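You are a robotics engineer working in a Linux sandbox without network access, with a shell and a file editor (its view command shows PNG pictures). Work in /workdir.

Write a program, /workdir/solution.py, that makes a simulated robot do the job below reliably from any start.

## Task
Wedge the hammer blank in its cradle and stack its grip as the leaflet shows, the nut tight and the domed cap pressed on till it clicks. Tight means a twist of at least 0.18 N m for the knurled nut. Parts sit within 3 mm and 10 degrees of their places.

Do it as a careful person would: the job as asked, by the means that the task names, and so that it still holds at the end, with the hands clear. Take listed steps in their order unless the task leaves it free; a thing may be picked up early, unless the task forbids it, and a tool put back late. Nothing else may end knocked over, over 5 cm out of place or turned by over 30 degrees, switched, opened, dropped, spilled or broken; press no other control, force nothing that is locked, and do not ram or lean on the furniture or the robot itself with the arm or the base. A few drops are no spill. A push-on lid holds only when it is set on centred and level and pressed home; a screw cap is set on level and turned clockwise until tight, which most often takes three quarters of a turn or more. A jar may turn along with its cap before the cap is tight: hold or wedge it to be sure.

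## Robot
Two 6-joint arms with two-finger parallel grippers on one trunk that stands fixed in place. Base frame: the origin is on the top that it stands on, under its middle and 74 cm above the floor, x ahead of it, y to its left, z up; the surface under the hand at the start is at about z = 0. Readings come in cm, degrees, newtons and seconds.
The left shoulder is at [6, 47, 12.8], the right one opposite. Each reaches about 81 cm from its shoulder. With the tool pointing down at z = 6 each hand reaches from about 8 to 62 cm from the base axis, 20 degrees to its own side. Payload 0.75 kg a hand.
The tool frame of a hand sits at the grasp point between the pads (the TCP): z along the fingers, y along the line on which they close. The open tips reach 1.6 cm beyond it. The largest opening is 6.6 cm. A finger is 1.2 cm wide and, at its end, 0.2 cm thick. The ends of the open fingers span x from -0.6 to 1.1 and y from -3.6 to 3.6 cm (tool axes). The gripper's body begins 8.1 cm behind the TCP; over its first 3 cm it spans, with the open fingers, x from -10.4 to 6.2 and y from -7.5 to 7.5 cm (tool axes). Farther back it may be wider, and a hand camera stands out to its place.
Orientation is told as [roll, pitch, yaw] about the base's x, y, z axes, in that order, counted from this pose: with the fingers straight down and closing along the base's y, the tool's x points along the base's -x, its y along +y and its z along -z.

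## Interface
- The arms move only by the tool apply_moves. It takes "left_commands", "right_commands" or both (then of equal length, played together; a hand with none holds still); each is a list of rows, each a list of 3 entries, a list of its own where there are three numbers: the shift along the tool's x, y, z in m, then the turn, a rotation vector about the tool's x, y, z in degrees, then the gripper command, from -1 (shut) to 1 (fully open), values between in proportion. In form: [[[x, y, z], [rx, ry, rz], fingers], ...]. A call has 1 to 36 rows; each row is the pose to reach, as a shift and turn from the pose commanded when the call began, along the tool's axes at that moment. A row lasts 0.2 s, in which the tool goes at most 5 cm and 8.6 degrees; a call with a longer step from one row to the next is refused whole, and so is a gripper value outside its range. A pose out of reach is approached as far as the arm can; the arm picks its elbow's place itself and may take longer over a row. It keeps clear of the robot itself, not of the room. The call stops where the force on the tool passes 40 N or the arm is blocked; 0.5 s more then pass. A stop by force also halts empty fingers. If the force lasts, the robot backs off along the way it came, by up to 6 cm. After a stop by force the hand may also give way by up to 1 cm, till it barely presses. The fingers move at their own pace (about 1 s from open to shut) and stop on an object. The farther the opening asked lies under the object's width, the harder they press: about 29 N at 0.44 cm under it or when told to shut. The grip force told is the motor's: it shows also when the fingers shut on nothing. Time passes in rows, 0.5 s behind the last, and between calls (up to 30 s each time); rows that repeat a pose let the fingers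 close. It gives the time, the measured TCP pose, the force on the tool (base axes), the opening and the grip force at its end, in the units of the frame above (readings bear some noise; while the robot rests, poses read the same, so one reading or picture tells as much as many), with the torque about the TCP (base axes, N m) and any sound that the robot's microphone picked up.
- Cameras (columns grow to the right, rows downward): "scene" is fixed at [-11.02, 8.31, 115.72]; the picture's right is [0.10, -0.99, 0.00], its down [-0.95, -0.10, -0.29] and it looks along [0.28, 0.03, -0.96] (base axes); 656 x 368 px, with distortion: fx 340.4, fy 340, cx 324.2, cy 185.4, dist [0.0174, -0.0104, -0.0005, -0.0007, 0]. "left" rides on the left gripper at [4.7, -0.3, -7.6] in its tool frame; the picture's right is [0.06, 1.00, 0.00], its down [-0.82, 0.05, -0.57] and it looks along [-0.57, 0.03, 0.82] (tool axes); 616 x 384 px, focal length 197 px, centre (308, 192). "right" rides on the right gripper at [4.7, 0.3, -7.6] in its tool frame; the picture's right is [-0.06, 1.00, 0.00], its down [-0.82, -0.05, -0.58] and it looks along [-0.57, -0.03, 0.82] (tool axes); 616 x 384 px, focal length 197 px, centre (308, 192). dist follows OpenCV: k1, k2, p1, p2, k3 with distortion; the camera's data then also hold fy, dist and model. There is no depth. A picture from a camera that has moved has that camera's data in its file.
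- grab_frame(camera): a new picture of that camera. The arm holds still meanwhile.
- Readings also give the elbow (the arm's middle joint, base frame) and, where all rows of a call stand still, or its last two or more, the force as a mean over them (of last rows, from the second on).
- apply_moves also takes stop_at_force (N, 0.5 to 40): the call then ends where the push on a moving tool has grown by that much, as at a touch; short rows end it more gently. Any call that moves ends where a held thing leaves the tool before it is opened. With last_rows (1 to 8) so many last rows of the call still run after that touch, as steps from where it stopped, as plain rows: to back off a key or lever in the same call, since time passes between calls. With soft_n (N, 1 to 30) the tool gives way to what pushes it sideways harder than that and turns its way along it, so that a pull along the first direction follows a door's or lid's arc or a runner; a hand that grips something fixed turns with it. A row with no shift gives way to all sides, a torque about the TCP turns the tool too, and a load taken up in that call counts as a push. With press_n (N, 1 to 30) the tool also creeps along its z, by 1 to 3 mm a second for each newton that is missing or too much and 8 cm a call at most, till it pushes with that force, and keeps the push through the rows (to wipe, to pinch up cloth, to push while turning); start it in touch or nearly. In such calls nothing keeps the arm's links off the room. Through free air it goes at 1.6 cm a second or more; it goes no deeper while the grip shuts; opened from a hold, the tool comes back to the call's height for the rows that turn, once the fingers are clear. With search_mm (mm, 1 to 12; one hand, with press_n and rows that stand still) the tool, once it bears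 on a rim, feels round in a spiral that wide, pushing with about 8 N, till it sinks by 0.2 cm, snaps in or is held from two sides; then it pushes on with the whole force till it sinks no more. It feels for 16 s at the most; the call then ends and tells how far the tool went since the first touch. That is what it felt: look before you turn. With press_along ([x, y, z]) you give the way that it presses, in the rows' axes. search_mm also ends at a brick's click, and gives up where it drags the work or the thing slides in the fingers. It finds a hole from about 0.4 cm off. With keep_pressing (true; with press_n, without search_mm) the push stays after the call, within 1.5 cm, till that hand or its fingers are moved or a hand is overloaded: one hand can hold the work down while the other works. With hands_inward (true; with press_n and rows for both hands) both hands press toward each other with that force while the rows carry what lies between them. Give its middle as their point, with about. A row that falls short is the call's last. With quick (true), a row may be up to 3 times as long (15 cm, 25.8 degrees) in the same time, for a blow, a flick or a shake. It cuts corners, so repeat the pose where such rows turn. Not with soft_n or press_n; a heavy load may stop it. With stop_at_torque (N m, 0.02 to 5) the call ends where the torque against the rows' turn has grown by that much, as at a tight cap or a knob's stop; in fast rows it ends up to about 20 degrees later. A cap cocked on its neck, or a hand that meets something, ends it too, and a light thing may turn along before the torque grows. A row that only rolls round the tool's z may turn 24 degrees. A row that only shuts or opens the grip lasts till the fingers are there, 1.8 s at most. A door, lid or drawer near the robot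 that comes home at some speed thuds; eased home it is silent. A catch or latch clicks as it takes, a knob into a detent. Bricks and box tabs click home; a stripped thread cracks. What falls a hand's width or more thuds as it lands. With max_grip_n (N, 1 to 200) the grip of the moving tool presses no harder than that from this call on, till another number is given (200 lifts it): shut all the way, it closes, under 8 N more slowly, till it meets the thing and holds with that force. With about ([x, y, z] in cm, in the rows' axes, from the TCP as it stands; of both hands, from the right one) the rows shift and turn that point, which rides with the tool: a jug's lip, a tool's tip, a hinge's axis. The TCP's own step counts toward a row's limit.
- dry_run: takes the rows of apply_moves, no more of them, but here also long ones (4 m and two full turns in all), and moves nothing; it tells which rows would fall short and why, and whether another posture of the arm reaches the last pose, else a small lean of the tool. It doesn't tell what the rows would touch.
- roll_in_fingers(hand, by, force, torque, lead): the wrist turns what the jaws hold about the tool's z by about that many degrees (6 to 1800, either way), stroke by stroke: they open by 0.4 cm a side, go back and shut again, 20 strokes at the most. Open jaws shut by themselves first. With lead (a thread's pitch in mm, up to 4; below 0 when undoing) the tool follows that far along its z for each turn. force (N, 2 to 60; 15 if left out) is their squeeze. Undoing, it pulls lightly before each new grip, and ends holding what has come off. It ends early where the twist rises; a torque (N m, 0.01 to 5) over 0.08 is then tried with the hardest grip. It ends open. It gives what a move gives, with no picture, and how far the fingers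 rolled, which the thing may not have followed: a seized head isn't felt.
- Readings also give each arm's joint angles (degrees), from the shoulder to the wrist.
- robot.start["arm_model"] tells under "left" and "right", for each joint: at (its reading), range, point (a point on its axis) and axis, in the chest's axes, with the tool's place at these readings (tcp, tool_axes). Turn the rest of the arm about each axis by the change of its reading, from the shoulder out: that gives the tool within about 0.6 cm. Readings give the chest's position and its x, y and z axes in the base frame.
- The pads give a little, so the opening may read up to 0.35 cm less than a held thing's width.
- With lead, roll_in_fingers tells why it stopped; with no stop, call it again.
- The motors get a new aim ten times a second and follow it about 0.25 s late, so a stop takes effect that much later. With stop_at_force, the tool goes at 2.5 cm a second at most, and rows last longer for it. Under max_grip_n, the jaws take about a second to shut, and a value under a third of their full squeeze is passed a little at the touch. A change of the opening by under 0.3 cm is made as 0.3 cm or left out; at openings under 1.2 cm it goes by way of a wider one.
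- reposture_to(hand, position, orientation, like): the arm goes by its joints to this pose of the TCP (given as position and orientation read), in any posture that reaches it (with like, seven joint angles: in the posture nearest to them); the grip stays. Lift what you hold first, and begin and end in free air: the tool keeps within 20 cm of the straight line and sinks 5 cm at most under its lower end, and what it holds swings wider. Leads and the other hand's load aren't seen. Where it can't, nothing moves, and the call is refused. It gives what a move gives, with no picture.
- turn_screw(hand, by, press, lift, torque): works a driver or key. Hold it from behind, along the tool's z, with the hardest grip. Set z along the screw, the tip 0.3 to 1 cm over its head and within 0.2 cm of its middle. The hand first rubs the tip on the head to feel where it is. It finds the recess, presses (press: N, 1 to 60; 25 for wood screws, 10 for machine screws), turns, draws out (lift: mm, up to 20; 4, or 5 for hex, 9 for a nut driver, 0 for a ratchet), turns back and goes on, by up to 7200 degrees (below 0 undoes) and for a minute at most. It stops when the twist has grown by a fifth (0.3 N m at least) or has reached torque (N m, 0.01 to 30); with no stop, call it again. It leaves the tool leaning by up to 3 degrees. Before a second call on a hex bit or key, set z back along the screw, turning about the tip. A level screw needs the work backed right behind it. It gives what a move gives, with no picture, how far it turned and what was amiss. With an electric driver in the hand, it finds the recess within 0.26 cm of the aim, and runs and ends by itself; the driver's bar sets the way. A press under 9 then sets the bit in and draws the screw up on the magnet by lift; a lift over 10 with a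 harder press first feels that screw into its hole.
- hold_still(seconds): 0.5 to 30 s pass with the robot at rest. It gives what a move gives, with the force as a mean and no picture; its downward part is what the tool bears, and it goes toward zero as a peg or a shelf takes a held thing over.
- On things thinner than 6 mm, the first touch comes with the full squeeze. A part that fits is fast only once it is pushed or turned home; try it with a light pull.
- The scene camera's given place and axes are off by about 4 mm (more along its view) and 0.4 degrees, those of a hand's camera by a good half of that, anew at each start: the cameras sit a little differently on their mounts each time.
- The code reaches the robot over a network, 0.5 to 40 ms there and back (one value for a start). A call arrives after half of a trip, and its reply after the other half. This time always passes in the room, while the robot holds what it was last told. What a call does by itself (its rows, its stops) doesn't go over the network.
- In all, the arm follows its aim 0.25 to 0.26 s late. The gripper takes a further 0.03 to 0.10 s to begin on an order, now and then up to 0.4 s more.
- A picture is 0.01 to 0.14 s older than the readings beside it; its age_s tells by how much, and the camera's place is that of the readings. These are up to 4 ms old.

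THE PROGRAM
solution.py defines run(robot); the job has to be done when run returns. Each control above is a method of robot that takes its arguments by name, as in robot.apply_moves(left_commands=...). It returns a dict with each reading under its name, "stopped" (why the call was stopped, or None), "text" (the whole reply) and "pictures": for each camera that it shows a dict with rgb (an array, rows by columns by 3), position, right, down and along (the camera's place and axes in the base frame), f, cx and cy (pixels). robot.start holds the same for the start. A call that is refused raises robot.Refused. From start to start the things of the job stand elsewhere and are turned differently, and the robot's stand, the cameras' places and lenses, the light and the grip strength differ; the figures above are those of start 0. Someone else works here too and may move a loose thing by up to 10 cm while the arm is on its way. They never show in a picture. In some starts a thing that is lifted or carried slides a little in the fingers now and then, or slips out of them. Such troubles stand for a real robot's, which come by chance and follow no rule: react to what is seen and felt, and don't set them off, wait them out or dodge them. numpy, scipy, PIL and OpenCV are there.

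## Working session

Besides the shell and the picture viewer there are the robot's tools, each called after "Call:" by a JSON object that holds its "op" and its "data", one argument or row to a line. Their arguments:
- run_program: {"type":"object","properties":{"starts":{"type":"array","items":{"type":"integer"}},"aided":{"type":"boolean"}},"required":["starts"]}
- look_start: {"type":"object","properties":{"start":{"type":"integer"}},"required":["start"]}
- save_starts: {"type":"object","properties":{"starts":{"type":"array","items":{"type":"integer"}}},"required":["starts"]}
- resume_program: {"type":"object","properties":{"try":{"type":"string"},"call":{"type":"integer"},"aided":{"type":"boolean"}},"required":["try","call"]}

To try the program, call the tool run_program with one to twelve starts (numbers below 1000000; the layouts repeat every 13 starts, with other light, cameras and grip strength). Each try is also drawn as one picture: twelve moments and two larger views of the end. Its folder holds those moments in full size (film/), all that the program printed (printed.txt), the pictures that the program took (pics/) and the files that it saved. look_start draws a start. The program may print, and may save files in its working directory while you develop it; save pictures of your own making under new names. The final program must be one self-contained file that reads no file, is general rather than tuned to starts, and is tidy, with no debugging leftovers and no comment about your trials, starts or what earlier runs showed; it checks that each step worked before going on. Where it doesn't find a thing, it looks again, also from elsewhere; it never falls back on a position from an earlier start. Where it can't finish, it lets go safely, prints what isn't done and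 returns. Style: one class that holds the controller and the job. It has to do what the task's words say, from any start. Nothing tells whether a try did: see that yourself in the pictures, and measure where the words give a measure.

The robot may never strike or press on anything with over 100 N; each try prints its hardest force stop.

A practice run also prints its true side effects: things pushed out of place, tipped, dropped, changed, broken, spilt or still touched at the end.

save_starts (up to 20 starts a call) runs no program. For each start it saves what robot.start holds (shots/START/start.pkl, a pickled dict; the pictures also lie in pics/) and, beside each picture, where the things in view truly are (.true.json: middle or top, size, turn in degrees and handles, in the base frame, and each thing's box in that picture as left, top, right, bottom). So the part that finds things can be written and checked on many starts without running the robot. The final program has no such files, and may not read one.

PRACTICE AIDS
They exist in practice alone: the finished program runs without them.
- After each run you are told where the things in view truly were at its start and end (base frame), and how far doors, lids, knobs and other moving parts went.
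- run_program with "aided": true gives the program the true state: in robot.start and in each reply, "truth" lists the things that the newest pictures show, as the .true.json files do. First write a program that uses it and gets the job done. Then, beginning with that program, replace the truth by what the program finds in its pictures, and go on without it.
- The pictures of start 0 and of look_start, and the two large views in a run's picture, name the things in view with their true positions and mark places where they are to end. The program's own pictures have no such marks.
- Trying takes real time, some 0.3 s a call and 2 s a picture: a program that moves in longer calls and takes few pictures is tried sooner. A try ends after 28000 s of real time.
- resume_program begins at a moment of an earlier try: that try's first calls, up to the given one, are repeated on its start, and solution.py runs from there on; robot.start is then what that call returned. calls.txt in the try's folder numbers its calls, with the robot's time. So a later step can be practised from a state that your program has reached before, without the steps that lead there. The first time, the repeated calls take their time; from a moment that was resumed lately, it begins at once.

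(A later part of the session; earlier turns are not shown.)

```bash
cd /workdir && cat dev/src/c_filter.py dev/src/d_finding.py
```

```text
# ---------------------------------------------------------------- the job

# Expected errors of an arm's readings: joint zeros, the place of its base, the mount of its camera.
ARM_DOUBT = np.r_[np.array([0.5, 0.5, 0.6, 2.5, 2.5, 2.5]) * DEG, 0.5, 0.5, 0.3, np.full(3, 0.3 * DEG),
                  np.full(3, 0.15), np.full(3, 0.25 * DEG)]
ARM_DRIFT = np.r_[np.array([0.02, 0.02, 0.03, 0.05, 0.05, 0.05]) * DEG, np.full(3, 0.015), np.zeros(9)]


def doubt(x, y, z, roll, pitch, yaw):
    """Standard deviations of a pose, from cm and degrees."""
    return np.array([x, y, z, roll * DEG, pitch * DEG, yaw * DEG])


def lying(shift, yaw):
    """The doubt of a thing that rests on the bench."""
    return doubt(shift, shift, 0.005, 0.05, 0.05, yaw)


SLIDE = doubt(0.5, 0.05, 0.5, 1, 8, 1)                  # how a thing may slide between the pads, in the tool frame
KNOCK = doubt(0.3, 0.3, 0.1, 1, 1, 3)                   # how a thing that is not held may be nudged
HOME = {hand: aim((27, 37 * SIDE[hand], 29), -15 * SIDE[hand]) for hand in HANDS}

# Two rounds of viewpoints over the bench for the left hand (x, y, z, yaw, tilt); the right hand mirrors them.
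ROUNDS = (((17, 14, 27, -90, 0), (22, 14, 29, 0, 0), (14, 12, 26, -135, 0), (8, 20, 26, -90, -10), (18, 27, 28, -80, -15)),
          ((29, 20, 27, -135, 0), (28, 10, 26, -170, 0), (4, 20, 26, -150, -10), (27, 32, 28, -170, 10), (24, 26, 27, 45, 0)))
PATIENCE = 7                                            # setbacks in one step before the job is given up


class Thing:
    """A thing on the bench, in a hand or placed in the job; slot is where its pose stands in the filter."""

    def __init__(self, kind, T, slot=None):
        self.kind, self.model, self.pose, self.slot = kind, SHAPES[kind], T, slot
        self.holder, self.placed, self.rested = None, False, False


class Setback(Exception):
    """A step did not work out."""


def eased(rows):
    """Shares of a way, row by row, that start and end gently and gain at most 1 / rows in a row."""
    count = int(np.ceil(rows + min(rows, 2))) or 1
    steps = np.minimum(np.minimum(np.arange(count), np.arange(count)[::-1]) + 1, 3)
    return np.cumsum(steps) / steps.sum()


def shortest_way(nodes, passable):
    """Indices of the shortest chain from node 0 to node 1; only the links of promising chains are tested."""
    lengths = np.linalg.norm(nodes[:, None] - nodes, axis=2) + 8
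    for _ in range(10 * len(nodes)):
        before = dijkstra(lengths, indices=0, return_predecessors=True)[1]
        if before[1] < 0:
            break
        way = [1]
        while way[0] != 0:
            way.insert(0, before[way[0]])
        blocked = next((link for link in zip(way, way[1:]) if not passable(*link)), None)
        if blocked is None:
            return way
        lengths[blocked] = np.inf
    return None


class HammerJob:
    def __init__(self, robot):
        self.robot = robot
        self.reply = robot.start
        self.random = np.random.default_rng(0)
        self.errors = {hand: np.zeros(18) for hand in HANDS}
        self.covariance = np.diag(np.tile(ARM_DOUBT ** 2, 2))
        self.mount = {hand: inverse(self.read_pose(hand)) @ self.told_camera(robot.start["pictures"][hand]) for hand in HANDS}
        self.last_look = {hand: self.joints(hand) for hand in HANDS}
        self.calibrated = set()
        self.things = []
        self.jaws = {hand: OPEN for hand in HANDS}
        self.command, self.lead = {}, {}
        for hand in HANDS:
            self.guess_command(hand)
        self.todo, self.stack = ["blank", *SMALL_PARTS], ()
        self.tried, self.close_views, self.clicked = [], [], False

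    # ------------------------------------------------------------ where the hands truly are

    def read_pose(self, hand):
        turn = Rotation.from_euler("xyz", self.reply[hand + "_orientation"], degrees=True).as_matrix()
        return pose(self.reply[hand + "_position"], turn @ about_y(np.pi))

    @staticmethod
    def told_camera(picture):
        axes = np.c_[picture["right"], picture["down"], picture["along"]]
        return pose(picture["position"], Rotation.from_matrix(axes).as_matrix())

    def joints(self, hand):
        return backward(hand, self.read_pose(hand))

    def opening(self, hand):
        return self.reply[hand + "_grip_width"]

    @staticmethod
    def base_error(hand, errors):
        return pose(SHOULDER[hand]) @ nudge(errors[6:12]) @ pose(-SHOULDER[hand])

    def tool(self, hand, joints=None, errors=None):
        """The true tool pose at these joint readings."""
        joints = self.joints(hand) if joints is None else joints
        errors = self.errors[hand] if errors is None else errors
        return self.base_error(hand, errors) @ forward(hand, joints + errors[:6])[0]

    def posture(self, hand, T):
        """The joint readings at which the tool truly has this pose."""
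        return backward(hand, inverse(self.base_error(hand, self.errors[hand])) @ T) - self.errors[hand][:6]

    def camera_on_tool(self, hand, errors=None):
        return self.mount[hand] @ nudge((self.errors[hand] if errors is None else errors)[12:])

    def camera(self, view, errors=None):
        return self.tool(view.hand, view.joints, errors) @ self.camera_on_tool(view.hand, errors)

    # ------------------------------------------------------------ where the things are

    def add_thing(self, kind, T, spread):
        thing = Thing(kind, T, len(self.covariance))
        self.covariance = np.pad(self.covariance, (0, 6))
        self.things.append(thing)
        self.put(thing, T, spread)
        return thing

    def forget(self, thing):
        self.things.remove(thing)
        for axis in (0, 1):
            self.covariance = np.delete(self.covariance, np.arange(6) + thing.slot, axis)
        for other in self.things:
            other.slot -= 6 * (other.slot > thing.slot)

    def put(self, thing, T, spread, holder=None):
        """Start afresh with a thing's pose: in the base frame, or in the tool frame of the hand that holds it."""
        thing.pose, thing.holder = T, holder
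        own = slice(thing.slot, thing.slot + 6)
        self.covariance[own], self.covariance[:, own] = 0, 0
        self.loosen(thing, spread)

    def loosen(self, thing, spread):
        own = np.arange(thing.slot, thing.slot + 6)
        self.covariance[own, own] += spread ** 2

    def where(self, thing):
        return thing.pose if thing.holder is None else self.tool(thing.holder) @ thing.pose

    def the(self, kind):
        return next((thing for thing in self.things if thing.kind == kind), None)

    def seen_pose(self, view, thing, errors=None):
        """A thing's pose in the frame of a view's camera."""
        if thing.holder == view.hand:
            return inverse(self.camera_on_tool(view.hand, errors)) @ thing.pose
        return inverse(self.camera(view, errors)) @ self.where(thing)

    def look(self, hand):
        picture = self.robot.grab_frame(camera=hand)["pictures"][hand]
        joints = backward(hand, self.told_camera(picture) @ inverse(self.mount[hand]))
        own = np.arange(18) + 18 * HANDS.index(hand)
        self.covariance[own, own] += ARM_DRIFT ** 2 * min(1, abs(joints - self.last_look[hand]).max() / (30 * DEG))
        self.last_look[hand] = joints
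        image = cv2.GaussianBlur(np.ascontiguousarray(picture["rgb"], np.float32), (0, 0), 0.6)
        return SimpleNamespace(hand=hand, joints=joints, image=image, grain=grain(image), black=float(np.percentile(image[::4, ::4], 1)),
                               lens=np.array([picture["f"], picture["cx"] - 0.5, picture["cy"] - 0.5]), fingers=fingers(self.opening(hand)))

    def visible_edges(self, view, thing, seen):
        """Edge points of a thing that neither the fingers nor other things hide."""
        points, directions = outline_points(thing.model, seen, view.lens)
        inside = apply(seen, points)
        where = project(view.lens, inside)
        on_tool = self.camera_on_tool(view.hand)
        free = (where > 4).all(1) & (where < np.array(view.image.shape[1::-1]) - 5).all(1)
        free &= ~hidden(view.fingers, on_tool[:3, 3], apply(on_tool, inside), 0.1)
        to_camera = inverse(self.camera(view))
        for other in self.things:
            other_seen = to_camera @ self.where(other)
            centre, rays = apply(other_seen, other.model.middle), inside / np.linalg.norm(inside, axis=1)[:, None]
            near = free & (np.linalg.norm(np.cross(rays, centre), axis=1) < other.model.radius)
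            if other is not thing and near.any():
                to_other = inverse(other_seen)
                free[near] = ~hidden(other.model.solids, to_other[:3, 3], apply(to_other, inside[near]))
        return points[free], directions[free]

    def rough_fit(self, view, points, directions, seen, spread):
        """Of many nudges drawn from the spread, the one that lays the most edge points on edges."""
        where, normal, slopes = edge_lines(seen, view.lens, points, directions)
        reach = int(np.clip(3 * np.sqrt(((slopes @ spread) * slopes).sum(1).max()), 3, 30))
        steps, strength = edge_profiles(view, where, normal, reach)
        merit = np.tanh(strength / 2.5)
        root, best, index = np.linalg.cholesky(spread), np.zeros(6), np.arange(len(points))
        for scale in (1.3, 0.6, 0.3, 0.15):
            draws = best + np.r_[np.zeros((1, 6)), scale * self.random.standard_normal((500, 6))]
            column = np.clip(np.round((draws @ root.T @ slopes.T - steps[0]) * 2).astype(int), 0, len(steps) - 1)
            best = draws[(merit[index, column].mean(1) - 0.004 * (draws ** 2).sum(1)).argmax()]
        return root @ best

    def fit(self, view, thing, expected, spread):
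        """Lay a thing's edges on the picture's, starting from a pose and its covariance."""
        seen, weight = expected, np.linalg.inv(spread)
        for stage, reach in enumerate((0, 4, 3, 2, 2)):
            if stage in (0, 1, 3):
                points, directions = self.visible_edges(view, thing, seen)
                if len(points) < 12:
                    return None
            if stage == 0:
                seen = seen @ nudge(self.rough_fit(view, points, directions, seen, spread))
                continue
            where, normal, slopes = edge_lines(seen, view.lens, points, directions)
            gap, strength = nearest_edges(view, where, normal, reach)
            trust = np.clip(strength - 0.4, 0, 1)
            trust *= min(1, 40 / (trust.sum() + 1e-9)) / 0.45 ** 2
            moved, step = offset(expected, seen), np.zeros(6)
            for _ in range(4):
                w = trust / (1 + ((gap - slopes @ step) / (0.25 * reach)) ** 2)
                sharpness = weight + slopes.T @ (slopes * w[:, None])
                step = np.linalg.solve(sharpness, slopes.T @ (w * gap) - weight @ moved)
            seen = seen @ nudge(step)
        moved = offset(expected, seen)
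        match = np.clip(strength - 0.4, 0, 1) * np.exp(-0.5 * ((gap - slopes @ step) / 0.7) ** 2)
        return SimpleNamespace(seen=seen, moved=moved, spread=np.linalg.inv(sharpness), match=match.mean(),
                               count=len(points), surprise=moved @ weight @ moved)

    def expectation(self, view, thing):
        """A thing's pose in the camera, its slope with respect to the filter's state, and its covariance."""
        expected, errors = self.seen_pose(view, thing), self.errors[view.hand]
        slope = np.zeros((6, len(self.covariance)))
        slope[:, thing.slot:thing.slot + 6] = np.eye(6)
        for k, step in enumerate(np.eye(18) * 1e-4):
            slope[:, 18 * HANDS.index(view.hand) + k] = offset(expected, self.seen_pose(view, thing, errors + step)) / 1e-4
        ray = thing.model.middle - inverse(expected)[:3, 3]
        spread = slope @ self.covariance @ slope.T + np.diag(doubt(0.01, 0.01, 0.01, 0.1, 0.1, 0.1) ** 2)
        spread[:3, :3] += 0.001 ** 2 * (ray @ ray) * np.eye(3) + (0.03 / thing.model.size.max()) ** 2 * np.outer(ray, ray)
        return expected, slope, spread

    def observe(self, view, thing, least=0.5):
        """Correct the filter by a thing's edges; False where the picture does not show it as expected."""
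        if apply(self.seen_pose(view, thing), thing.model.middle)[2] < 3:
            return False
        expected, slope, spread = self.expectation(view, thing)
        found = self.fit(view, thing, expected, spread)
        self.note_fit(view, thing, found)
        if found is None or found.match < least or found.surprise > 30:
            return False
        gain = self.covariance @ slope.T @ np.linalg.inv(spread)
        self.correct(gain @ found.moved)
        self.covariance -= gain @ (spread - found.spread) @ gain.T
        self.covariance = (self.covariance + self.covariance.T) / 2
        return True

    def follow(self, view, thing):
        """Observe a thing that may have slid in the fingers or been nudged."""
        expected, _, spread = self.expectation(view, thing)
        near = self.fit(view, thing, expected, spread)
        if near is None or near.match < 0.75:
            root = carried_over(shifted(thing.pose, (0, 0, -1))) * SLIDE if thing.holder else np.diag(KNOCK)
            fits = [self.fit(view, thing, expected, spread + root @ root.T) for _ in range(4)]
            far = max(filter(None, fits), key=lambda fit: fit.match, default=None)
            if far is not None and far.match > max(0.55, 0 if near is None else near.match + 0.1):
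                self.note("SLID", thing.kind, near and near.match, far.match, far.moved[:3], far.moved[3:] / DEG)
                thing.pose = thing.pose @ nudge(far.moved)
                self.covariance[thing.slot:thing.slot + 6, thing.slot:thing.slot + 6] += root @ root.T / 16
        return self.observe(view, thing, 0.4 if thing.kind == "blank" and not thing.placed else 0.5)

    def correct(self, change):
        for k, hand in enumerate(HANDS):
            self.errors[hand] = self.errors[hand] + change[18 * k:18 * k + 18]
        for other in self.things:
            other.pose = other.pose @ nudge(change[other.slot:other.slot + 6])

    def note_fit(self, view, thing, found):
        pass


    # ------------------------------------------------------------ finding things

    def bench_map(self, view):
        """The view laid out on the bench: where it is tinted, darkened, lit or wood-red against the bare bench near by."""
        camera = self.camera(view)
        inside = apply(inverse(camera).astype(np.float32), np.dstack([MAP_X, MAP_Y, np.full_like(MAP_X, 0.5)]))
        where, reach = project(view.lens.astype(np.float32), inside), np.linalg.norm(inside, axis=2)
        sight = ((inside[..., 2] > 2) & (reach < 2.2 * camera[2, 3]) & ON_BENCH) * (30 / reach) ** 2
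        bench = SimpleNamespace(view=view, where=np.clip(where, -1, 2000).round().astype(np.int16), sight=sight.astype(np.float16))
        tone = tones(view, where)
        shown = self.map_weight(bench) > 0
        usual = np.percentile(tone[shown & (MAP_X < 32)][:, 0], 35)
        bare = (shown & (abs(tone[..., 0] - usual) < 0.12)).astype(np.float32)
        small = cv2.resize(np.dstack([tone * bare[..., None], bare]), None, fx=0.25, fy=0.25, interpolation=cv2.INTER_AREA)
        small = cv2.GaussianBlur(small, (0, 0), 3.5) + 1e-3 * small.mean((0, 1)) / small[..., 3].mean()
        tint, _, light = np.moveaxis(tone - cv2.resize(small[..., :3] / small[..., 3:], MAP_SHAPE[::-1]), 2, 0)
        marks = [(tint - 0.08) / 0.12, (-light - 0.1) / 0.3, (light - 0.1) / 0.2, (tint - 0.15) / 0.15]
        bench.marks = (255 * np.clip(marks, 0, 1)).astype(np.uint8)
        return bench

    def map_weight(self, bench):
        """How well a view shows each cell of the bench: not at all where the robot or a known thing is in the way."""
        view = bench.view
        to_camera = inverse(self.camera(view))
        bodies = [(inverse(self.camera_on_tool(view.hand)), view.fingers), (to_camera, STAND)]
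        bodies += [(to_camera @ self.where(thing), thing.model.solids) for thing in self.things]
        clear = np.zeros(view.image.shape[:2], np.uint8)
        clear[2:-2, 2:-2] = 1
        for seen, parts in bodies:
            for part in parts:
                points = apply(seen, np.r_[part.corners, along_edges(part.frame, np.full(len(part.frame), 6))[0]])
                if (points[:, 2] > 1).any():
                    cv2.fillConvexPoly(clear, cv2.convexHull(project(view.lens, points[points[:, 2] > 1]).astype(np.int32)), 0)
        return (pixels(cv2.erode(clear, np.ones((7, 7))), bench.where) > 0) * bench.sight.astype(np.float32)

    def merged(self, maps):
        """How surely each cell of the bench is tinted, darkened or lit by something not known yet, and each map's weight."""
        weights = np.array([self.map_weight(bench) for bench in maps])
        marks = sum(bench.marks[:3] * weight for bench, weight in zip(maps, weights)) / 255
        return *marks / (weights.sum(0) + 0.02), weights

    def guess(self, view, kind, T, spread):
        """How well a kind of thing fits the picture near a pose, and the pose at which it does; the filter stays as it is."""
        camera = self.camera(view)
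        found = self.fit(view, Thing(kind, T), inverse(camera) @ T, np.diag(spread ** 2))
        return (0, T) if found is None else (found.match, camera @ found.seen)

    def find_cradle(self, view):
        """Find the cradle in a view of an arm that is not calibrated yet."""
        cradle, known, self.things = self.the("cradle"), self.things, []
        bench, camera = self.bench_map(view), self.camera(view)
        shown = self.map_weight(bench) > 0
        wood, bare = bench.marks[3] / 255 * shown, (bench.marks[0] < 85) * shown
        merit, T = best_rectangle(wood, bare, 13.5, 8.2, (MAP_X < 32) & (abs(MAP_Y) < 25), np.arange(0, 180, 6) * DEG)
        T[:2, 3] += (camera[:2, 3] - T[:2, 3]) * 0.9 / camera[2, 3]
        spread = np.diag(doubt(0.5, 0.5, 0.8, 3, 3, 3) ** 2)
        fits = [self.fit(view, Thing("cradle", T), inverse(camera) @ T @ pose(yaw=yaw) @ pose((0, -0.8, 0)), spread)
                for yaw in (0, np.pi) * 4]
        self.things = known
        found = max((fit for fit in fits if fit), key=lambda fit: fit.match, default=None)
        if merit < 0.6 or found is None or found.match < 0.5:
            return False
        cradle = cradle or self.add_thing("cradle", level(camera @ found.seen), lying(4, 8))
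        for _ in range(3):
            expected, slope, spread = self.expectation(view, cradle)
            self.correct(self.covariance @ slope.T @ np.linalg.solve(spread + found.spread, offset(expected, found.seen)))
        self.covariance -= self.covariance @ slope.T @ np.linalg.solve(spread + 4 * found.spread, slope @ self.covariance)
        return True

    def find_card(self, kind, maps):
        """Find a card by its front foot."""
        tinted, _, _, weights = self.merged(maps)
        merit, T = best_rectangle(tinted, (1 - tinted) * (weights.sum(0) > 0), 6, SHAPES[kind].size[1], MAP_X > 20,
                                  np.arange(-45, 46, 1.5) * DEG, back=0)
        self.note("large", kind, merit, [])
        if merit > 0.6:
            self.add_thing(kind, T @ pose((-3, 0, 0)), lying(0.5, 2))

    def find_blank(self, maps):
        """Find the standing blank: in the cradle, or on the bench by its head."""
        def merit(T, views):
            return np.median([self.guess(view, "blank", T, doubt(0.4, 0.4, 0.2, 0.6, 0.6, 3))[0] for view in views])

        views = [bench.view for bench in maps]
        found = [(merit(self.seat("blank"), views), self.seat("blank"), views)]
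        tinted, dark, _, weights = self.merged(maps)
        covered, allowed = tinted * (0.5 + 0.5 * dark), ON_BENCH
        while len(found) < 5 and found[-1][0] < 0.6:
            _, start = best_rectangle(covered, (1 - covered) * (weights.sum(0) > 0), 8.5, 2.8, allowed, np.arange(0, 180, 5) * DEG)
            around = np.hypot(MAP_X - start[0, 3], MAP_Y - start[1, 3]) < 4
            views, allowed = self.best_views(maps, weights, around, 5), allowed & ~around
            poses = [level(self.guess(view, "blank", start @ pose(yaw=yaw * DEG), doubt(0.8, 0.8, 0.2, 0.6, 0.6, 4))[1])
                     for yaw, view in product((0, -8, 8), views[:3])]
            found.append(best_of((merit(T, views), T, views) for T in poses))
        match, T, views = best_of(found)
        self.note("large", "blank", match, [f[0] for f in found])
        if match > 0.5:
            self.take_on("blank", T, views, T[2, 3] > 0)

    def take_on(self, kind, T, views, placed):
        """Add a thing that was found in some views."""
        thing = self.add_thing(kind, T, doubt(0.07, 0.07, 0.2, 0.5, 0.5, 2) if placed else lying(0.3, 2 if kind == "blank" else 10))
        thing.placed = placed
        for view in views:
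            self.observe(view, thing, 0.55)

    @staticmethod
    def best_views(maps, weights, cells, count):
        sight = np.percentile(weights[:, cells], 25, axis=1) + 0.3 * weights[:, cells].mean(1)
        return [maps[k].view for k in np.argsort(-sight)[:count] if sight[k] >= 0.25 * sight.max()]

    def appraise(self, view, kind, T, spread):
        """How well the edges and tones of a kind of small part suit the picture near a pose, and the pose at which they do."""
        match, T = self.guess(view, kind, T, spread)
        length, width, height = SHAPES[kind].size
        seen = inverse(self.camera(view)) @ T
        outline = project(view.lens, apply(seen, SHAPES[kind].corners))
        outline = outline[cv2.convexHull(outline.astype(np.float32), returnPoints=False)[:, 0]]
        face, rim, around = (tones(view, where[None])[0] for where in (
            project(view.lens, apply(seen, oval(0.65 * length, 0.65 * width, 0.9 * height, 16))),
            1.35 * outline - 0.35 * outline.mean(0), project(view.lens, apply(seen, oval(length + 3, width + 3, 0, 24)))))
        face, around = np.median(face, 0), np.median(around, 0)
        spill = np.clip((rim[:, 0] - around[0] - 0.08) / 0.12, 0, 1).mean()
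        return 10 * match + tone_merit(kind, face - around) - 3 * spill, T

    def rate(self, views, place):
        """For each kind of small part, how well it suits what the views show at a place on the bench, and its pose there."""
        merits, poses = [], []
        for kind in KINDS:
            turns = np.arange(0, 180, 30) * DEG
            if kind in ROUND:
                starts, spread = [pose(place + about_z(2 * turn) @ (0.5, 0, 0)) for turn in turns], 0.2
            else:
                starts, spread = [pose(place, yaw=turn) for turn in turns], 0.35
            poses.append(level(best_of(self.appraise(views[0], kind, T, doubt(spread, spread, 0.08, 0.5, 0.5, 10)) for T in starts)[1]))
            merits.append(np.mean([best_of(self.appraise(view, kind, poses[-1], doubt(wide, wide, 0.08, 0.5, 0.5, 6))
                                           for wide in (0.07, 0.2))[0] for view in views]))
        return np.array(merits), poses

    def rate_seat(self, kind, maps):
        """How well the next part suits what the views show where it belongs, as when it slipped from the fingers there."""
        seat, merits = raised(self.seat(kind), THREAD / 2 * (kind == "nut")), []
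        for bench in maps:
            if apply(inverse(self.camera(bench.view)), seat[:3, 3])[2] > 8:
                merits.append((self.appraise(bench.view, kind, seat, doubt(0.1, 0.1, 0.2, 0.5, 0.5, 4))[0], bench.view))
        best = sorted(merits, key=lambda pair: -pair[0])[:4]
        self.note("seat", kind, np.array([merit for merit, _ in merits]))
        return np.where(np.array(KINDS) == kind, np.mean([merit for merit, _ in best]), 0), [seat] * len(KINDS), [view for _, view in best]

    def find_small(self, wanted, maps):
        """Find small parts: round spots that stand out from the bench are shared out among the wanted kinds."""
        tinted, dark, lit, weights = self.merged(maps)
        covers = (tinted, np.maximum(tinted, dark), np.maximum(tinted, lit))
        spots = np.max([spottiness(cover, size) for cover in covers for size in (0.8, 1.4)], axis=0) * (MAP_X < 42)
        ratings = [] if "blank" in self.todo else [self.rate_seat(wanted[0], maps)]
        while spots.max() > 0.06 and len(ratings) < len(wanted) + 8:
            cell = np.unravel_index(spots.argmax(), MAP_SHAPE)
            place = np.array([MAP_X[cell], MAP_Y[cell], 0])
            around = np.hypot(MAP_X - place[0], MAP_Y - place[1]) < 2.9
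            views = self.best_views(maps, weights, around, 3)
            ratings.append((*self.rate(views, place), views))
            self.note("spot", place, spots[cell], len(views), ratings[-1][0])
            spots[around] = 0
        table = np.array([[merits[KINDS.index(kind)] for merits, _, _ in ratings] + [LEAST_MERIT] * len(wanted) for kind in wanted])
        for row, column in zip(*linear_sum_assignment(table, maximize=True)):
            if column < len(ratings):
                _, poses, views = ratings[column]
                T = poses[KINDS.index(wanted[row])]
                self.take_on(wanted[row], T, views, T[2, 3] > 0)

    def survey(self):
        """Look the bench over and find the parts that are still to be fitted; look from elsewhere too if one is missing."""
        views = list(self.close_views)
        for hand in sorted(HANDS, key=lambda hand: SIDE[hand] * self.tool(hand)[1, 3]):
            self.withdraw(hand)
            self.jaws[hand] = OPEN
            self.travel(hand, HOME[hand])
            views.append(self.look(hand))
        for viewpoints in ROUNDS:
            for hand in HANDS[::-1]:
                for x, y, z, yaw, tilt in viewpoints:
                    self.travel(hand, aim((x, y * SIDE[hand], z), yaw * SIDE[hand], tilt))
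                    views.append(self.look(hand))
                    if hand in self.calibrated:
                        self.observe(views[-1], self.the("cradle"), 0.4)
                    elif self.find_cradle(views[-1]):
                        self.calibrated.add(hand)
                self.travel(hand, HOME[hand])
            if len(self.calibrated) == 2 and self.find_parts([self.bench_map(view) for view in views]):
                return
        if len(self.calibrated) < 2:
            raise Setback("the cradle was not found")

    def find_parts(self, maps):
        """Start afresh with all the parts that are not fitted yet; True if each was found."""
        for thing in [thing for thing in self.things if thing.kind in self.todo]:
            self.forget(thing)
        for kind in CARDS:
            if self.the(kind) is None:
                self.find_card(kind, maps)
        if "blank" in self.todo:
            self.find_blank(maps)
        self.find_small([kind for kind in self.todo if kind != "blank"], maps)
        self.note_found()
        return sum(thing.kind in self.todo for thing in self.things) == len(self.todo)
```

```bash
cd /workdir && cat dev/src/e_motion.py dev/src/f_plan.py dev/src/g_handle.py
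```

```text
    # ------------------------------------------------------------ clearance

    def arm_balls(self, hand, postures):
        """The tool poses, and balls that cover the arm's links."""
        T, (crank, elbow, wrist) = forward(hand, postures + self.errors[hand][:6])
        links = [a + (b - a) * share for a, b, shares in ((SHOULDER[hand], crank, (0.4, 0.6, 0.8, 1)),
                                                          (elbow, wrist, np.linspace(0, 1, 7))) for share in shares]
        return self.base_error(hand, self.errors[hand]) @ T, np.stack(links, 1)

    def room(self, hand, postures, opening, load=None, ignore=None, alone=False):
        """The spare clearance of arm, hand and load at each posture, up to 3 cm; below zero where it must not go.

        Alone means that the other arm will have gone home by then.
        """
        postures = np.atleast_2d(postures)
        T, balls = self.arm_balls(hand, postures)
        finger = FINGER.cloud + [0, opening / 2, 0]
        carried = np.zeros((0, 3)) if load is None else apply(load.pose, load.model.cloud)
        hand_points = np.r_[BODY.cloud, finger, finger * [1, -1, 1], carried]
        points = np.concatenate([balls, apply(T, hand_points)], 1)
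        pad = np.repeat([4.5, 0.5, 0, 0], [balls.shape[1], len(BODY.cloud), 2 * len(finger), len(carried)])
        spare = np.minimum(points[..., 2] + 0.1 - pad, 3)

        far = balls.shape[1]
        x, y, z = np.moveaxis(points, 2, 0)
        post = np.min([np.maximum(np.hypot(x, y) - 5.3, z - 6.3), np.maximum(np.hypot(x, y) - 3.4, z - 10.8),
                       np.hypot(x + 0.5 + np.clip(z - 10, 0, 40) * 0.32, y) - 2.4], axis=0)
        from_base = np.hypot(x[:, far:] - SHOULDER[hand][0], y[:, far:] - SHOULDER[hand][1])
        own = np.minimum(np.maximum(from_base - 10.8, z[:, far:] - 7),
                         np.maximum(from_base - np.where(abs(hand_points[:, 1]) > 4, 9.3, 7), z[:, far:] - 18))
        own = np.minimum(own, np.linalg.norm(points[:, far:, None] - balls[:, None, :2], axis=3).min(2) - 4)
        spare = np.minimum(spare, np.min([post, 59.5 - abs(y), np.maximum(43 - x, np.minimum(z - 11, 54 - x))], axis=0) - pad)
        spare[:, far:] = np.minimum(spare[:, far:], own - pad[far:])
        spare = spare.min(1)

        other = HANDS[hand == "left"]
        U, others = self.arm_balls(other, (backward(other, HOME[other]) if alone else self.joints(other))[None])
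        others = np.r_[others[0], apply(U[0], [(0, 0, -2), (0, 0, -14), (-6, 0, -10), (0, 4, -8), (0, -4, -8)])]
        spare = np.minimum(spare, (np.linalg.norm(points[:, ::3, None] - others, axis=3).min(2) - pad[::3]).min(1) - 8)

        for thing in self.things:
            if thing.holder is not None or thing is ignore:
                continue
            model, to_thing = thing.model, inverse(thing.pose)
            margin = 0.6 if thing.kind in CARDS else 0.05 if thing.placed else 0.2
            inside = apply(to_thing, points)
            near = (abs(inside - model.middle) - model.size / 2).max(2) - pad < 3 + margin
            if near.any():
                gap = np.full(near.shape, 9.0)
                gap[near] = depth_in(model.solids, inside[near])
                spare = np.minimum(spare, (gap - pad).min(1) - margin)
                if thing.kind == "blank":
                    tang = (apply(thing.pose, model.cloud) - T[:, None, :3, 3]) @ T[:, :3, :3]
                    spare = np.minimum(spare, depth_in(BODY.solids, tang).min(1) - 0.5)
                    tang[..., 1] = abs(tang[..., 1]) - opening / 2
                    spare = np.minimum(spare, depth_in(FINGER.solids, tang).min(1) - margin)
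        return spare

    def held(self, hand):
        return next((thing for thing in self.things if thing.holder == hand), None)

    def stages(self, hand, start, end, stride):
        """Postures from one to another, so close that no part of the hand goes farther than the stride between two."""
        T = forward(hand, np.linspace(start, end, 9))[0]
        way = np.linalg.norm(np.diff(apply(T, [(0, 0, 5), (-8, 0, -9), (0, 7, -9), (0, -7, -9)]), axis=0), axis=2).max() * 8
        return np.linspace(start, end, int(way / stride) + 2)

    def route(self, hand, goal):
        """Postures to pass on a clear way to the goal, or None. Only near its ends may the way be tight."""
        start, load = self.joints(hand), self.held(hand)
        opening = max(self.opening(hand), self.jaws[hand])
        tight = np.clip(self.room(hand, np.array([start, goal]), opening, load), [-2.5, -0.6], 0.6)
        if joint_slack(goal).min() < -5 * DEG:
            return None

        def roomy(postures, spare):
            return list(postures[(self.room(hand, postures, opening, load) > spare) & (joint_slack(postures).min(1) > 0)])

        def clear(a, b):
            way = self.stages(hand, a, b, 1.5)
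            places = forward(hand, np.r_[[start, goal], way])[0][:, :3, 3]
            needed = np.min([tight[k] + 0.2 * np.linalg.norm(places[2:] - places[k], axis=1) for k in (0, 1)], axis=0)
            return (self.room(hand, way, opening, load) >= np.minimum(needed - 0.15, 1.5)).all()

        def ways_off(posture):
            T = self.tool(hand, posture)
            home = (SHOULDER[hand] - T[:3, 3]) * [1, 1, 0]
            home /= np.linalg.norm(home)
            shifts = [np.array([0, 0, up]) + back for back in (0, -6 * T[:3, 2], 7 * home, 14 * home) for up in (0, 4, 9, 15, 21)]
            return roomy(np.array([self.posture(hand, shifted(T, shift)) for shift in shifts[1:]]), 1)

        if clear(start, goal):
            return [goal]
        nodes = [start, goal] + ways_off(start) + ways_off(goal) + [self.posture(hand, HOME[hand])]
        aloft = [np.r_[waist, nodes[-1][1:3], posture[3:]] for waist in (nodes[-1][0], start[0], goal[0]) for posture in (start, goal)]
        nodes += roomy(np.array(aloft), 1.5)
        passable = cache(lambda i, k: clear(nodes[i], nodes[k]))
        for _ in range(6):
            way = shortest_way(np.array(nodes) * [50, 45, 35, 15, 20, 8], passable)
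            if way:
                return [nodes[k] for k in way[1:]]
            extra = np.array(nodes)[self.random.integers(len(nodes), size=60)] + self.random.normal(0, 12 * DEG, (60, 6))
            nodes += roomy(extra, 1.5)[:12]
        return None

    # ------------------------------------------------------------ moving

    def guess_command(self, hand):
        """Work out the pose that the arm aims at from where it rests, when that is not known from its rows."""
        self.command[hand] = forward(hand, self.joints(hand) + SAG)[0]
        self.lead[hand] = np.array([SAG - PLAY, SAG + PLAY])

    def rows(self, hand, aims):
        steps = [offset(self.command[hand], T) for T in aims]
        return {hand + "_commands": [[(step[:3] / 100).tolist(), (step[3:] / DEG).tolist(), 2 * self.jaws[hand] / OPEN - 1] for step in steps]}

    def send(self, hand, aims, **options):
        """Play commanded poses as rows; False where a stop that was asked for ended them."""
        while aims:
            batch, aims = aims[:36], aims[36:]
            try:
                self.reply = self.robot.apply_moves(**self.rows(hand, batch), **options)
            except self.robot.Refused as refusal:
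                raise Setback(f"a move of the {hand} arm was refused ({refusal})") from refusal
            self.command[hand], stop = batch[-1], self.reply["stopped"]
            if self.reply.get("heard"):
                self.note("HEARD", self.reply["heard"])
            self.clicked |= self.todo == ["cap"] and any(sound in str(self.reply.get("heard")) for sound in ("snap", "click"))
            if stop:
                self.note("STOP", stop)
                self.command[hand], self.lead[hand] = self.read_pose(hand), np.array([SAG - PLAY, SAG + PLAY])
                if "left the tool" in stop and self.held(hand) is None:
                    gaps = [np.linalg.norm(offset(self.command[hand], T) * (1, 1, 1, 20, 20, 20)) for T in batch]
                    aims = batch[np.argmin(gaps) + 1:] + aims
                elif "by the amount asked" in stop:
                    return False
                else:
                    raise Setback(f"the {hand} arm was {stop}")
            elif "out of reach" in self.reply["text"]:
                self.guess_command(hand)
                raise Setback(f"the {hand} arm does not reach its aim")
        return True

    def drive(self, hand, postures, free=True):
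        """Lead the arm through postures, aiming ahead of each joint by as much as friction holds it back.

        In free air, what a joint misses at the end teaches how far to aim ahead next time.
        """
        start, lead = self.joints(hand), self.lead[hand]
        centre, half = lead.mean(0), (lead[1] - lead[0]) / 2
        direction, mark, aims = np.zeros(6), start, []
        for posture in postures:
            moves = abs(posture - mark) > 0.012 * DEG
            direction, mark = np.where(moves, np.sign(posture - mark), direction), np.where(moves, posture, mark)
            aims.append(posture + centre + direction * half)
        aims += [aims[-1], postures[-1] + centre]
        self.send(hand, list(forward(hand, np.array(aims))[0]))
        if free:
            missed = (postures[-1] - self.joints(hand)) * abs(direction)
            if abs(postures[-1] - start).max() > 3 * DEG:
                lead += missed
            else:
                stuck = abs(self.joints(hand) - start) < 0.3 * abs(postures[-1] - start)
                lead += (np.array([[-1], [1]]) == direction) * (missed + stuck * direction * 0.15 * PLAY)
            half = np.clip((lead[1] - lead[0]) / 2, 0.4 * PLAY, 2 * PLAY)
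            self.lead[hand] = lead.mean(0) + np.array([-half, half])

    def travel(self, hand, T):
        """Bring the tool to a pose by a clear way."""
        goal = self.posture(hand, T)
        way = self.route(hand, goal)
        if way is None:
            raise Setback(f"the {hand} arm has no clear way")
        load, postures = self.held(hand), []
        pace = 0.6 if load is not None and load.kind == "blank" else 1
        for start, end in zip([self.joints(hand)] + way, way):
            fine = forward(hand, np.linspace(start, end, 9))[0]
            steps = np.array([offset(A, B) for A, B in zip(fine, fine[1:])])
            rows = 8 / pace * max(np.linalg.norm(steps[:, :3], axis=1).max() / 3.3, np.linalg.norm(steps[:, 3:], axis=1).max() / (6 * DEG))
            postures += list(start + np.outer(eased(rows), end - start))
        self.drive(hand, postures)
        if np.linalg.norm(self.tool(hand)[:3, 3] - T[:3, 3]) > 2.5:
            self.guess_command(hand)
            raise Setback(f"the {hand} arm fell short of its aim")

    def can_come_down(self, hand, T, rise):
        """Whether there is a way to a point over a tool pose and down to it that the robot itself also finds clear."""
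        way = self.route(hand, self.posture(hand, raised(T, rise)))
        if way is None:
            return False
        way = [self.joints(hand), *way, self.posture(hand, raised(T, -0.2))]
        postures = np.concatenate([np.linspace(a, b, 36 // len(way) + 1)[1:] for a, b in zip(way, way[1:])])
        try:
            return "short" not in self.robot.dry_run(**self.rows(hand, forward(hand, postures)[0]))["text"]
        except self.robot.Refused:
            return True

    def slide(self, hand, *poses, stride=1.0, free=True):
        """Bring the tool through poses along straight lines, by at most the stride in a row."""
        postures = []
        for start, end in zip((self.tool(hand),) + poses, poses):
            step = offset(start, end)
            rows = max(np.linalg.norm(step[:3]) / stride, np.linalg.norm(step[3:]) / (4 * DEG))
            postures += [self.posture(hand, between(start, end, share)) for share in eased(rows)]
        self.drive(hand, postures, free)

    def withdraw(self, hand):
        """Lift the hand straight up, as far as it can go toward the height at which it passes over everything."""
        T, load = self.tool(hand), self.held(hand)
        heights = np.arange(0, max(HOME[hand][2, 3] - 2 - T[2, 3], 0) + 0.5)
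        postures = np.array([self.posture(hand, raised(T, height)) for height in heights])
        spare, slack = self.room(hand, postures, self.opening(hand), load), joint_slack(postures).min(1)
        height = np.argmin([*((spare > min(spare[0], 0) - 0.5) & (slack > min(slack[0], 0) - 2 * DEG)), False]) - 1
        if height > 0:
            self.slide(hand, raised(T, height), stride=2)

    def settle(self, hand, T, tolerance, point=(0, 0, 1), tries=8):
        """Correct the tool's pose in free air till a point that rides with it is within a tolerance ahead, sideways and up."""
        along = about_z(heading(T))
        for attempt in range(tries + 1):
            now = self.tool(hand)
            miss = (apply(T, point) - apply(now, point)) @ along
            self.note("settle", miss, np.linalg.norm(offset(now, T)[3:]) / DEG, (self.posture(hand, T) - self.joints(hand)) / DEG)
            if (abs(miss) < tolerance).all() and np.linalg.norm(offset(now, T)[3:]) < 0.8 * DEG:
                return True
            if attempt < tries:
                self.slide(hand, T)
        return False

    def roll(self, hand, angle, stride=22, **options):
        """Turn the wrist's last joint to an angle, by at most the stride in a row (degrees)."""
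        turn = angle - self.joints(hand)[5] / DEG
        shares = [*eased(abs(turn) / stride), 1, 1]
        return self.send(hand, [self.command[hand] @ pose(yaw=turn * DEG * share) for share in shares], **options)

    def set_jaws(self, hand, opening):
        self.jaws[hand] = min(opening, OPEN)
        self.send(hand, [self.command[hand]] * 2)

    # ------------------------------------------------------------ choosing hand and grasp

    def seat(self, kind):
        """Where the next part belongs."""
        if kind in ("blank", "wedge"):
            return self.the("cradle").pose @ pose((0, NOTCH_Y * (kind == "wedge"), FLOOR_Z))
        return self.the("blank").pose @ pose((0, 0, stack_height(self.stack)))

    def berths(self, thing):
        """Poses in which the thing's trip may end, and how far above them it has to come down from."""
        if thing.kind in ("blank", "wedge"):
            return same_poses(thing.kind, self.seat(thing.kind)), 3.5
        height = max(stack_height(self.stack), DROP_Z)
        return same_poses(thing.kind, self.the("blank").pose @ pose((0, 0, height))), STUD_Z + 1.5 - height

    def strain(self, hand, T, rise, opening, ignore=None):
        """How awkward it is to come down to a tool pose and leave again; infinite where it cannot be done."""
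        postures = np.array([self.posture(hand, raised(T, height)) for height in np.linspace(0, rise, 4)])
        slack = joint_slack(postures).min(0)
        if slack.min() < 0 or abs(np.diff(postures, axis=0)).max() > 30 * DEG:
            return np.inf
        spare = self.room(hand, postures, opening, ignore=ignore, alone=True)
        squeeze = max(-spare.min(), 0.4 - spare[-1], 0)
        if squeeze > 0.5:
            return np.inf
        failures = sum(hand == other and abs(posture - postures[0]).max() < 8 * DEG for other, posture in self.tried)
        return ((np.clip(1 - slack / (20 * DEG), 0, 1) ** 2).sum() + np.clip(1 - spare.min() / 0.3, 0, 1) * 0.3
                + (3 - spare[-1]) * 0.15 + 0.4 * failures + (squeeze > 0) + 8 * squeeze)

    def ways_to_take(self, thing, T):
        """Hands and grasps that can take the thing from a pose, with their strain."""
        ways = []
        for hand, turned, grasp in product(HANDS, same_poses(thing.kind, T), grasps(thing.kind, T, True)):
            strain = self.strain(hand, turned @ grasp.pose, grasp.rise, grasp.opening, thing)
            if np.isfinite(strain):
                ways.append(SimpleNamespace(hand=hand, grasp=grasp, start=turned, strain=strain + grasp.strain))
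        return sorted(ways, key=lambda way: way.strain)

    def ways_to_fit(self, thing):
        """Hands and grasps that can bring the thing to its berth, with their strain."""
        ways, (berths, rise) = [], self.berths(thing)
        for hand, berth in product(HANDS, berths):
            for grasp in grasps(thing.kind, berth):
                strain = self.strain(hand, berth @ grasp.pose, rise, grasp.release, thing)
                if thing.kind not in ("blank", "wedge") and np.isfinite(strain):
                    strain += self.strain(hand, raised(berth @ pose(PEEK), rise) @ grasp.pose, 0, grasp.width, thing)
                if np.isfinite(strain):
                    ways.append(SimpleNamespace(hand=hand, grasp=grasp, berth=berth, strain=strain + grasp.strain))
        return sorted(ways, key=lambda way: way.strain)

    def free_spots(self, thing):
        """Places on the bench where the thing can be set down with room for the fingers, nearest the cradle first."""
        spots = np.array(list(product(np.arange(4, 29, 3.0), np.arange(-33, 34, 3.0), [0.5])))
        room = np.hypot(spots[:, 0], spots[:, 1]) - 8
        for other in self.things:
            if other is not thing and other.holder is None:
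                room = np.minimum(room, depth_in(other.model.solids, apply(inverse(other.pose), spots)))
        spots = spots[room > thing.model.size[0] / 2 + 2.5]
        return spots[np.argsort(np.linalg.norm(spots - self.the("cradle").pose[:3, 3], axis=1))] * [1, 1, 0]

    def direct_trips(self, thing, fits):
        """Trips to the berth with one grasp that suits both ends, the easiest first."""
        trips = []
        for way, start in product(fits[:60], same_poses(thing.kind, thing.pose)):
            if (start @ way.grasp.pose)[2, 2] < -0.3:
                strain = self.strain(way.hand, start @ way.grasp.pose, way.grasp.rise, way.grasp.opening, thing)
                turn = np.linalg.norm(np.subtract(*(self.posture(way.hand, T @ way.grasp.pose) for T in (start, way.berth))))
                trips.append(SimpleNamespace(hand=way.hand, grasp=way.grasp, start=start, end=way.berth, last=True,
                                             strain=way.strain + strain + 0.1 * turn))
        return sorted((trip for trip in trips if np.isfinite(trip.strain)), key=lambda trip: trip.strain)

    def detours(self, thing, fits):
        """Trips to a spot on the bench from which one grasp suits the rest of the way, the easiest to begin first."""
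        rests = []
        for way, spot, turn in product(fits[:4], self.free_spots(thing)[::2][:40], (0, -30, 30)):
            rest = pose(spot, yaw=heading(way.berth) + turn * DEG)
            strain = way.strain + self.strain(way.hand, rest @ way.grasp.pose, way.grasp.rise, way.grasp.opening, thing)
            rests += [(strain, end) for end in same_poses(thing.kind, rest)[::6 if thing.kind in ROUND else 1]]
        rests = sorted(rests, key=lambda rest: rest[0])[:160]
        for way in self.ways_to_take(thing, thing.pose)[:40]:
            strains = [strain + 0.3 * self.strain(way.hand, end @ way.grasp.pose, 4, way.grasp.release, thing) for strain, end in rests]
            if np.isfinite(min(strains, default=np.inf)):
                yield SimpleNamespace(hand=way.hand, grasp=way.grasp, start=way.start, end=rests[np.argmin(strains)][1], last=False,
                                      strain=way.strain + min(strains))

    def plan_trip(self, thing):
        """The next trip of a thing: to its berth if that is easy, else by way of the bench."""
        fits = self.ways_to_fit(thing)
        direct = self.direct_trips(thing, fits)
        easy = sum(trip.strain < (6 if thing.rested else 3) for trip in direct)
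        for trip in chain(direct[:easy][:12], self.detours(thing, fits), direct[easy:][:12]):
            self.make_way(trip.hand)
            self.jaws[trip.hand] = trip.grasp.opening
            if self.can_come_down(trip.hand, trip.start @ trip.grasp.pose, trip.grasp.rise):
                return trip
        raise Setback(f"no grasp brings the {thing.kind} to its place")

    # ------------------------------------------------------------ taking and setting down

    def check(self, hand, *wanted):
        """Take a picture and correct the filter by what it shows near by; the view, if the wanted things are in it."""
        view = self.look(hand)
        found = all([self.follow(view, thing) for thing in wanted])
        eye = self.camera(view)[:3, 3]
        for thing in self.things:
            loose = thing.kind in self.todo and thing.holder is None and not thing.placed
            if thing not in wanted and (thing.kind == "cradle" or loose and np.linalg.norm(thing.pose[:3, 3] - eye) < 25):
                self.observe(view, thing, 0.6)
        return view, found

    def recognise(self, view, thing):
        """Whether a close view bears out what kind of small part a thing is."""
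        self.things.remove(thing)
        merits, _ = self.rate([view], thing.pose[:3, 3] * (1, 1, 0))
        self.things.append(thing)
        own = merits[KINDS.index(thing.kind)]
        self.note("recognise", thing.kind, own, merits)
        return own > max(merits[KINDS.index(kind)] for kind in self.todo if kind != "blank") - 1.5

    def take(self, thing, trip):
        hand, grasp = trip.hand, trip.grasp
        self.put(thing, trip.start, lying(0.3, 5))
        self.travel(hand, raised(thing.pose @ grasp.pose, grasp.rise))
        for height in (1.4, 0):
            view, found = self.check(hand, thing)
            if not found or height and thing.kind in KINDS and not self.recognise(view, thing):
                self.close_views.append(view)
                raise Setback(f"the {thing.kind} is not where it was")
            self.slide(hand, raised(thing.pose @ grasp.pose, height))
            self.settle(hand, raised(thing.pose @ grasp.pose, height), (0.15, 0.15, 0.3 if height else 0.06), tries=2)
        self.close_views = []
        self.set_jaws(hand, 0)
        self.note("width", thing.kind, self.opening(hand), grasp.width)
        if not (SHAPES[thing.kind].size[1] if thing.kind in GRIP else grasp.width) - 0.45 < self.opening(hand) < grasp.width + 0.25:
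            self.set_jaws(hand, grasp.opening)
            raise Setback(f"the fingers did not close on the {thing.kind}")
        inside = inverse(self.tool(hand)) @ thing.pose
        pinched = apply(inside @ grasp.pose, (0, 0, 1.1))
        self.put(thing, shifted(inside, (0, -pinched[1], 0)), doubt(0.2, 0.1, 0.15, 2, 3, 3), hand)
        self.slide(hand, raised(self.tool(hand), min(grasp.rise, 4)))
        if not self.check(hand, thing)[1]:
            raise Setback(f"the {thing.kind} is not in the fingers")

    def make_way(self, hand):
        """Send the other arm home."""
        other = HANDS[hand == "left"]
        if np.linalg.norm(self.tool(other)[:3, 3] - HOME[other][:3, 3]) > 3:
            self.travel(other, HOME[other])

    def carrying(self, thing, T):
        """The tool pose that gives a held thing a pose."""
        return T @ inverse(thing.pose)

    def let_go(self, thing, T, spread):
        hand = thing.holder
        self.put(thing, T, spread)
        thing.placed = T[2, 3] > 0
        self.set_jaws(hand, self.opening(hand) + 0.15 + release(thing.kind))

    def set_down(self, thing, T):
        """Set a held thing on the bench."""
        hand = thing.holder
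        self.travel(hand, self.carrying(thing, raised(T, 3)))
        self.check(hand, thing)
        self.slide(hand, self.carrying(thing, raised(T, 0.5)))
        self.slide(hand, self.carrying(thing, raised(T, -0.05)), stride=0.3, free=False)
        self.let_go(thing, level(self.where(thing)), lying(0.3, 4))
        thing.rested = True
        self.slide(hand, raised(self.tool(hand), 6.5 if thing.kind == "blank" else 3.5))

    def empty_hand(self, hand):
        """Set aside what the hand still holds, and open it."""
        thing = self.held(hand)
        if thing is not None:
            self.set_jaws(hand, 0)
        if thing is not None and self.opening(hand) < 0.3:
            self.forget(thing)
        elif thing is not None:
            self.withdraw(hand)
            self.check(hand, thing)
            spots = self.free_spots(thing)
            spots = spots[np.argsort(np.linalg.norm(spots - (20, 20 * SIDE[hand], 0), axis=1))][:20]
            rests = [pose(spot, yaw=yaw * DEG) for spot, yaw in product(spots, range(0, 360, 30))]
            strains = [self.strain(hand, self.carrying(thing, raised(T, 0.2)), 3.5, self.opening(hand) + 0.7) for T in rests]
            if not np.isfinite(min(strains, default=np.inf)):
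                raise Setback(f"there is no place to set the {thing.kind} down")
            self.set_down(thing, rests[np.argmin(strains)])
        if self.jaws[hand] == 0:
            self.set_jaws(hand, self.opening(hand) + 0.85)
```

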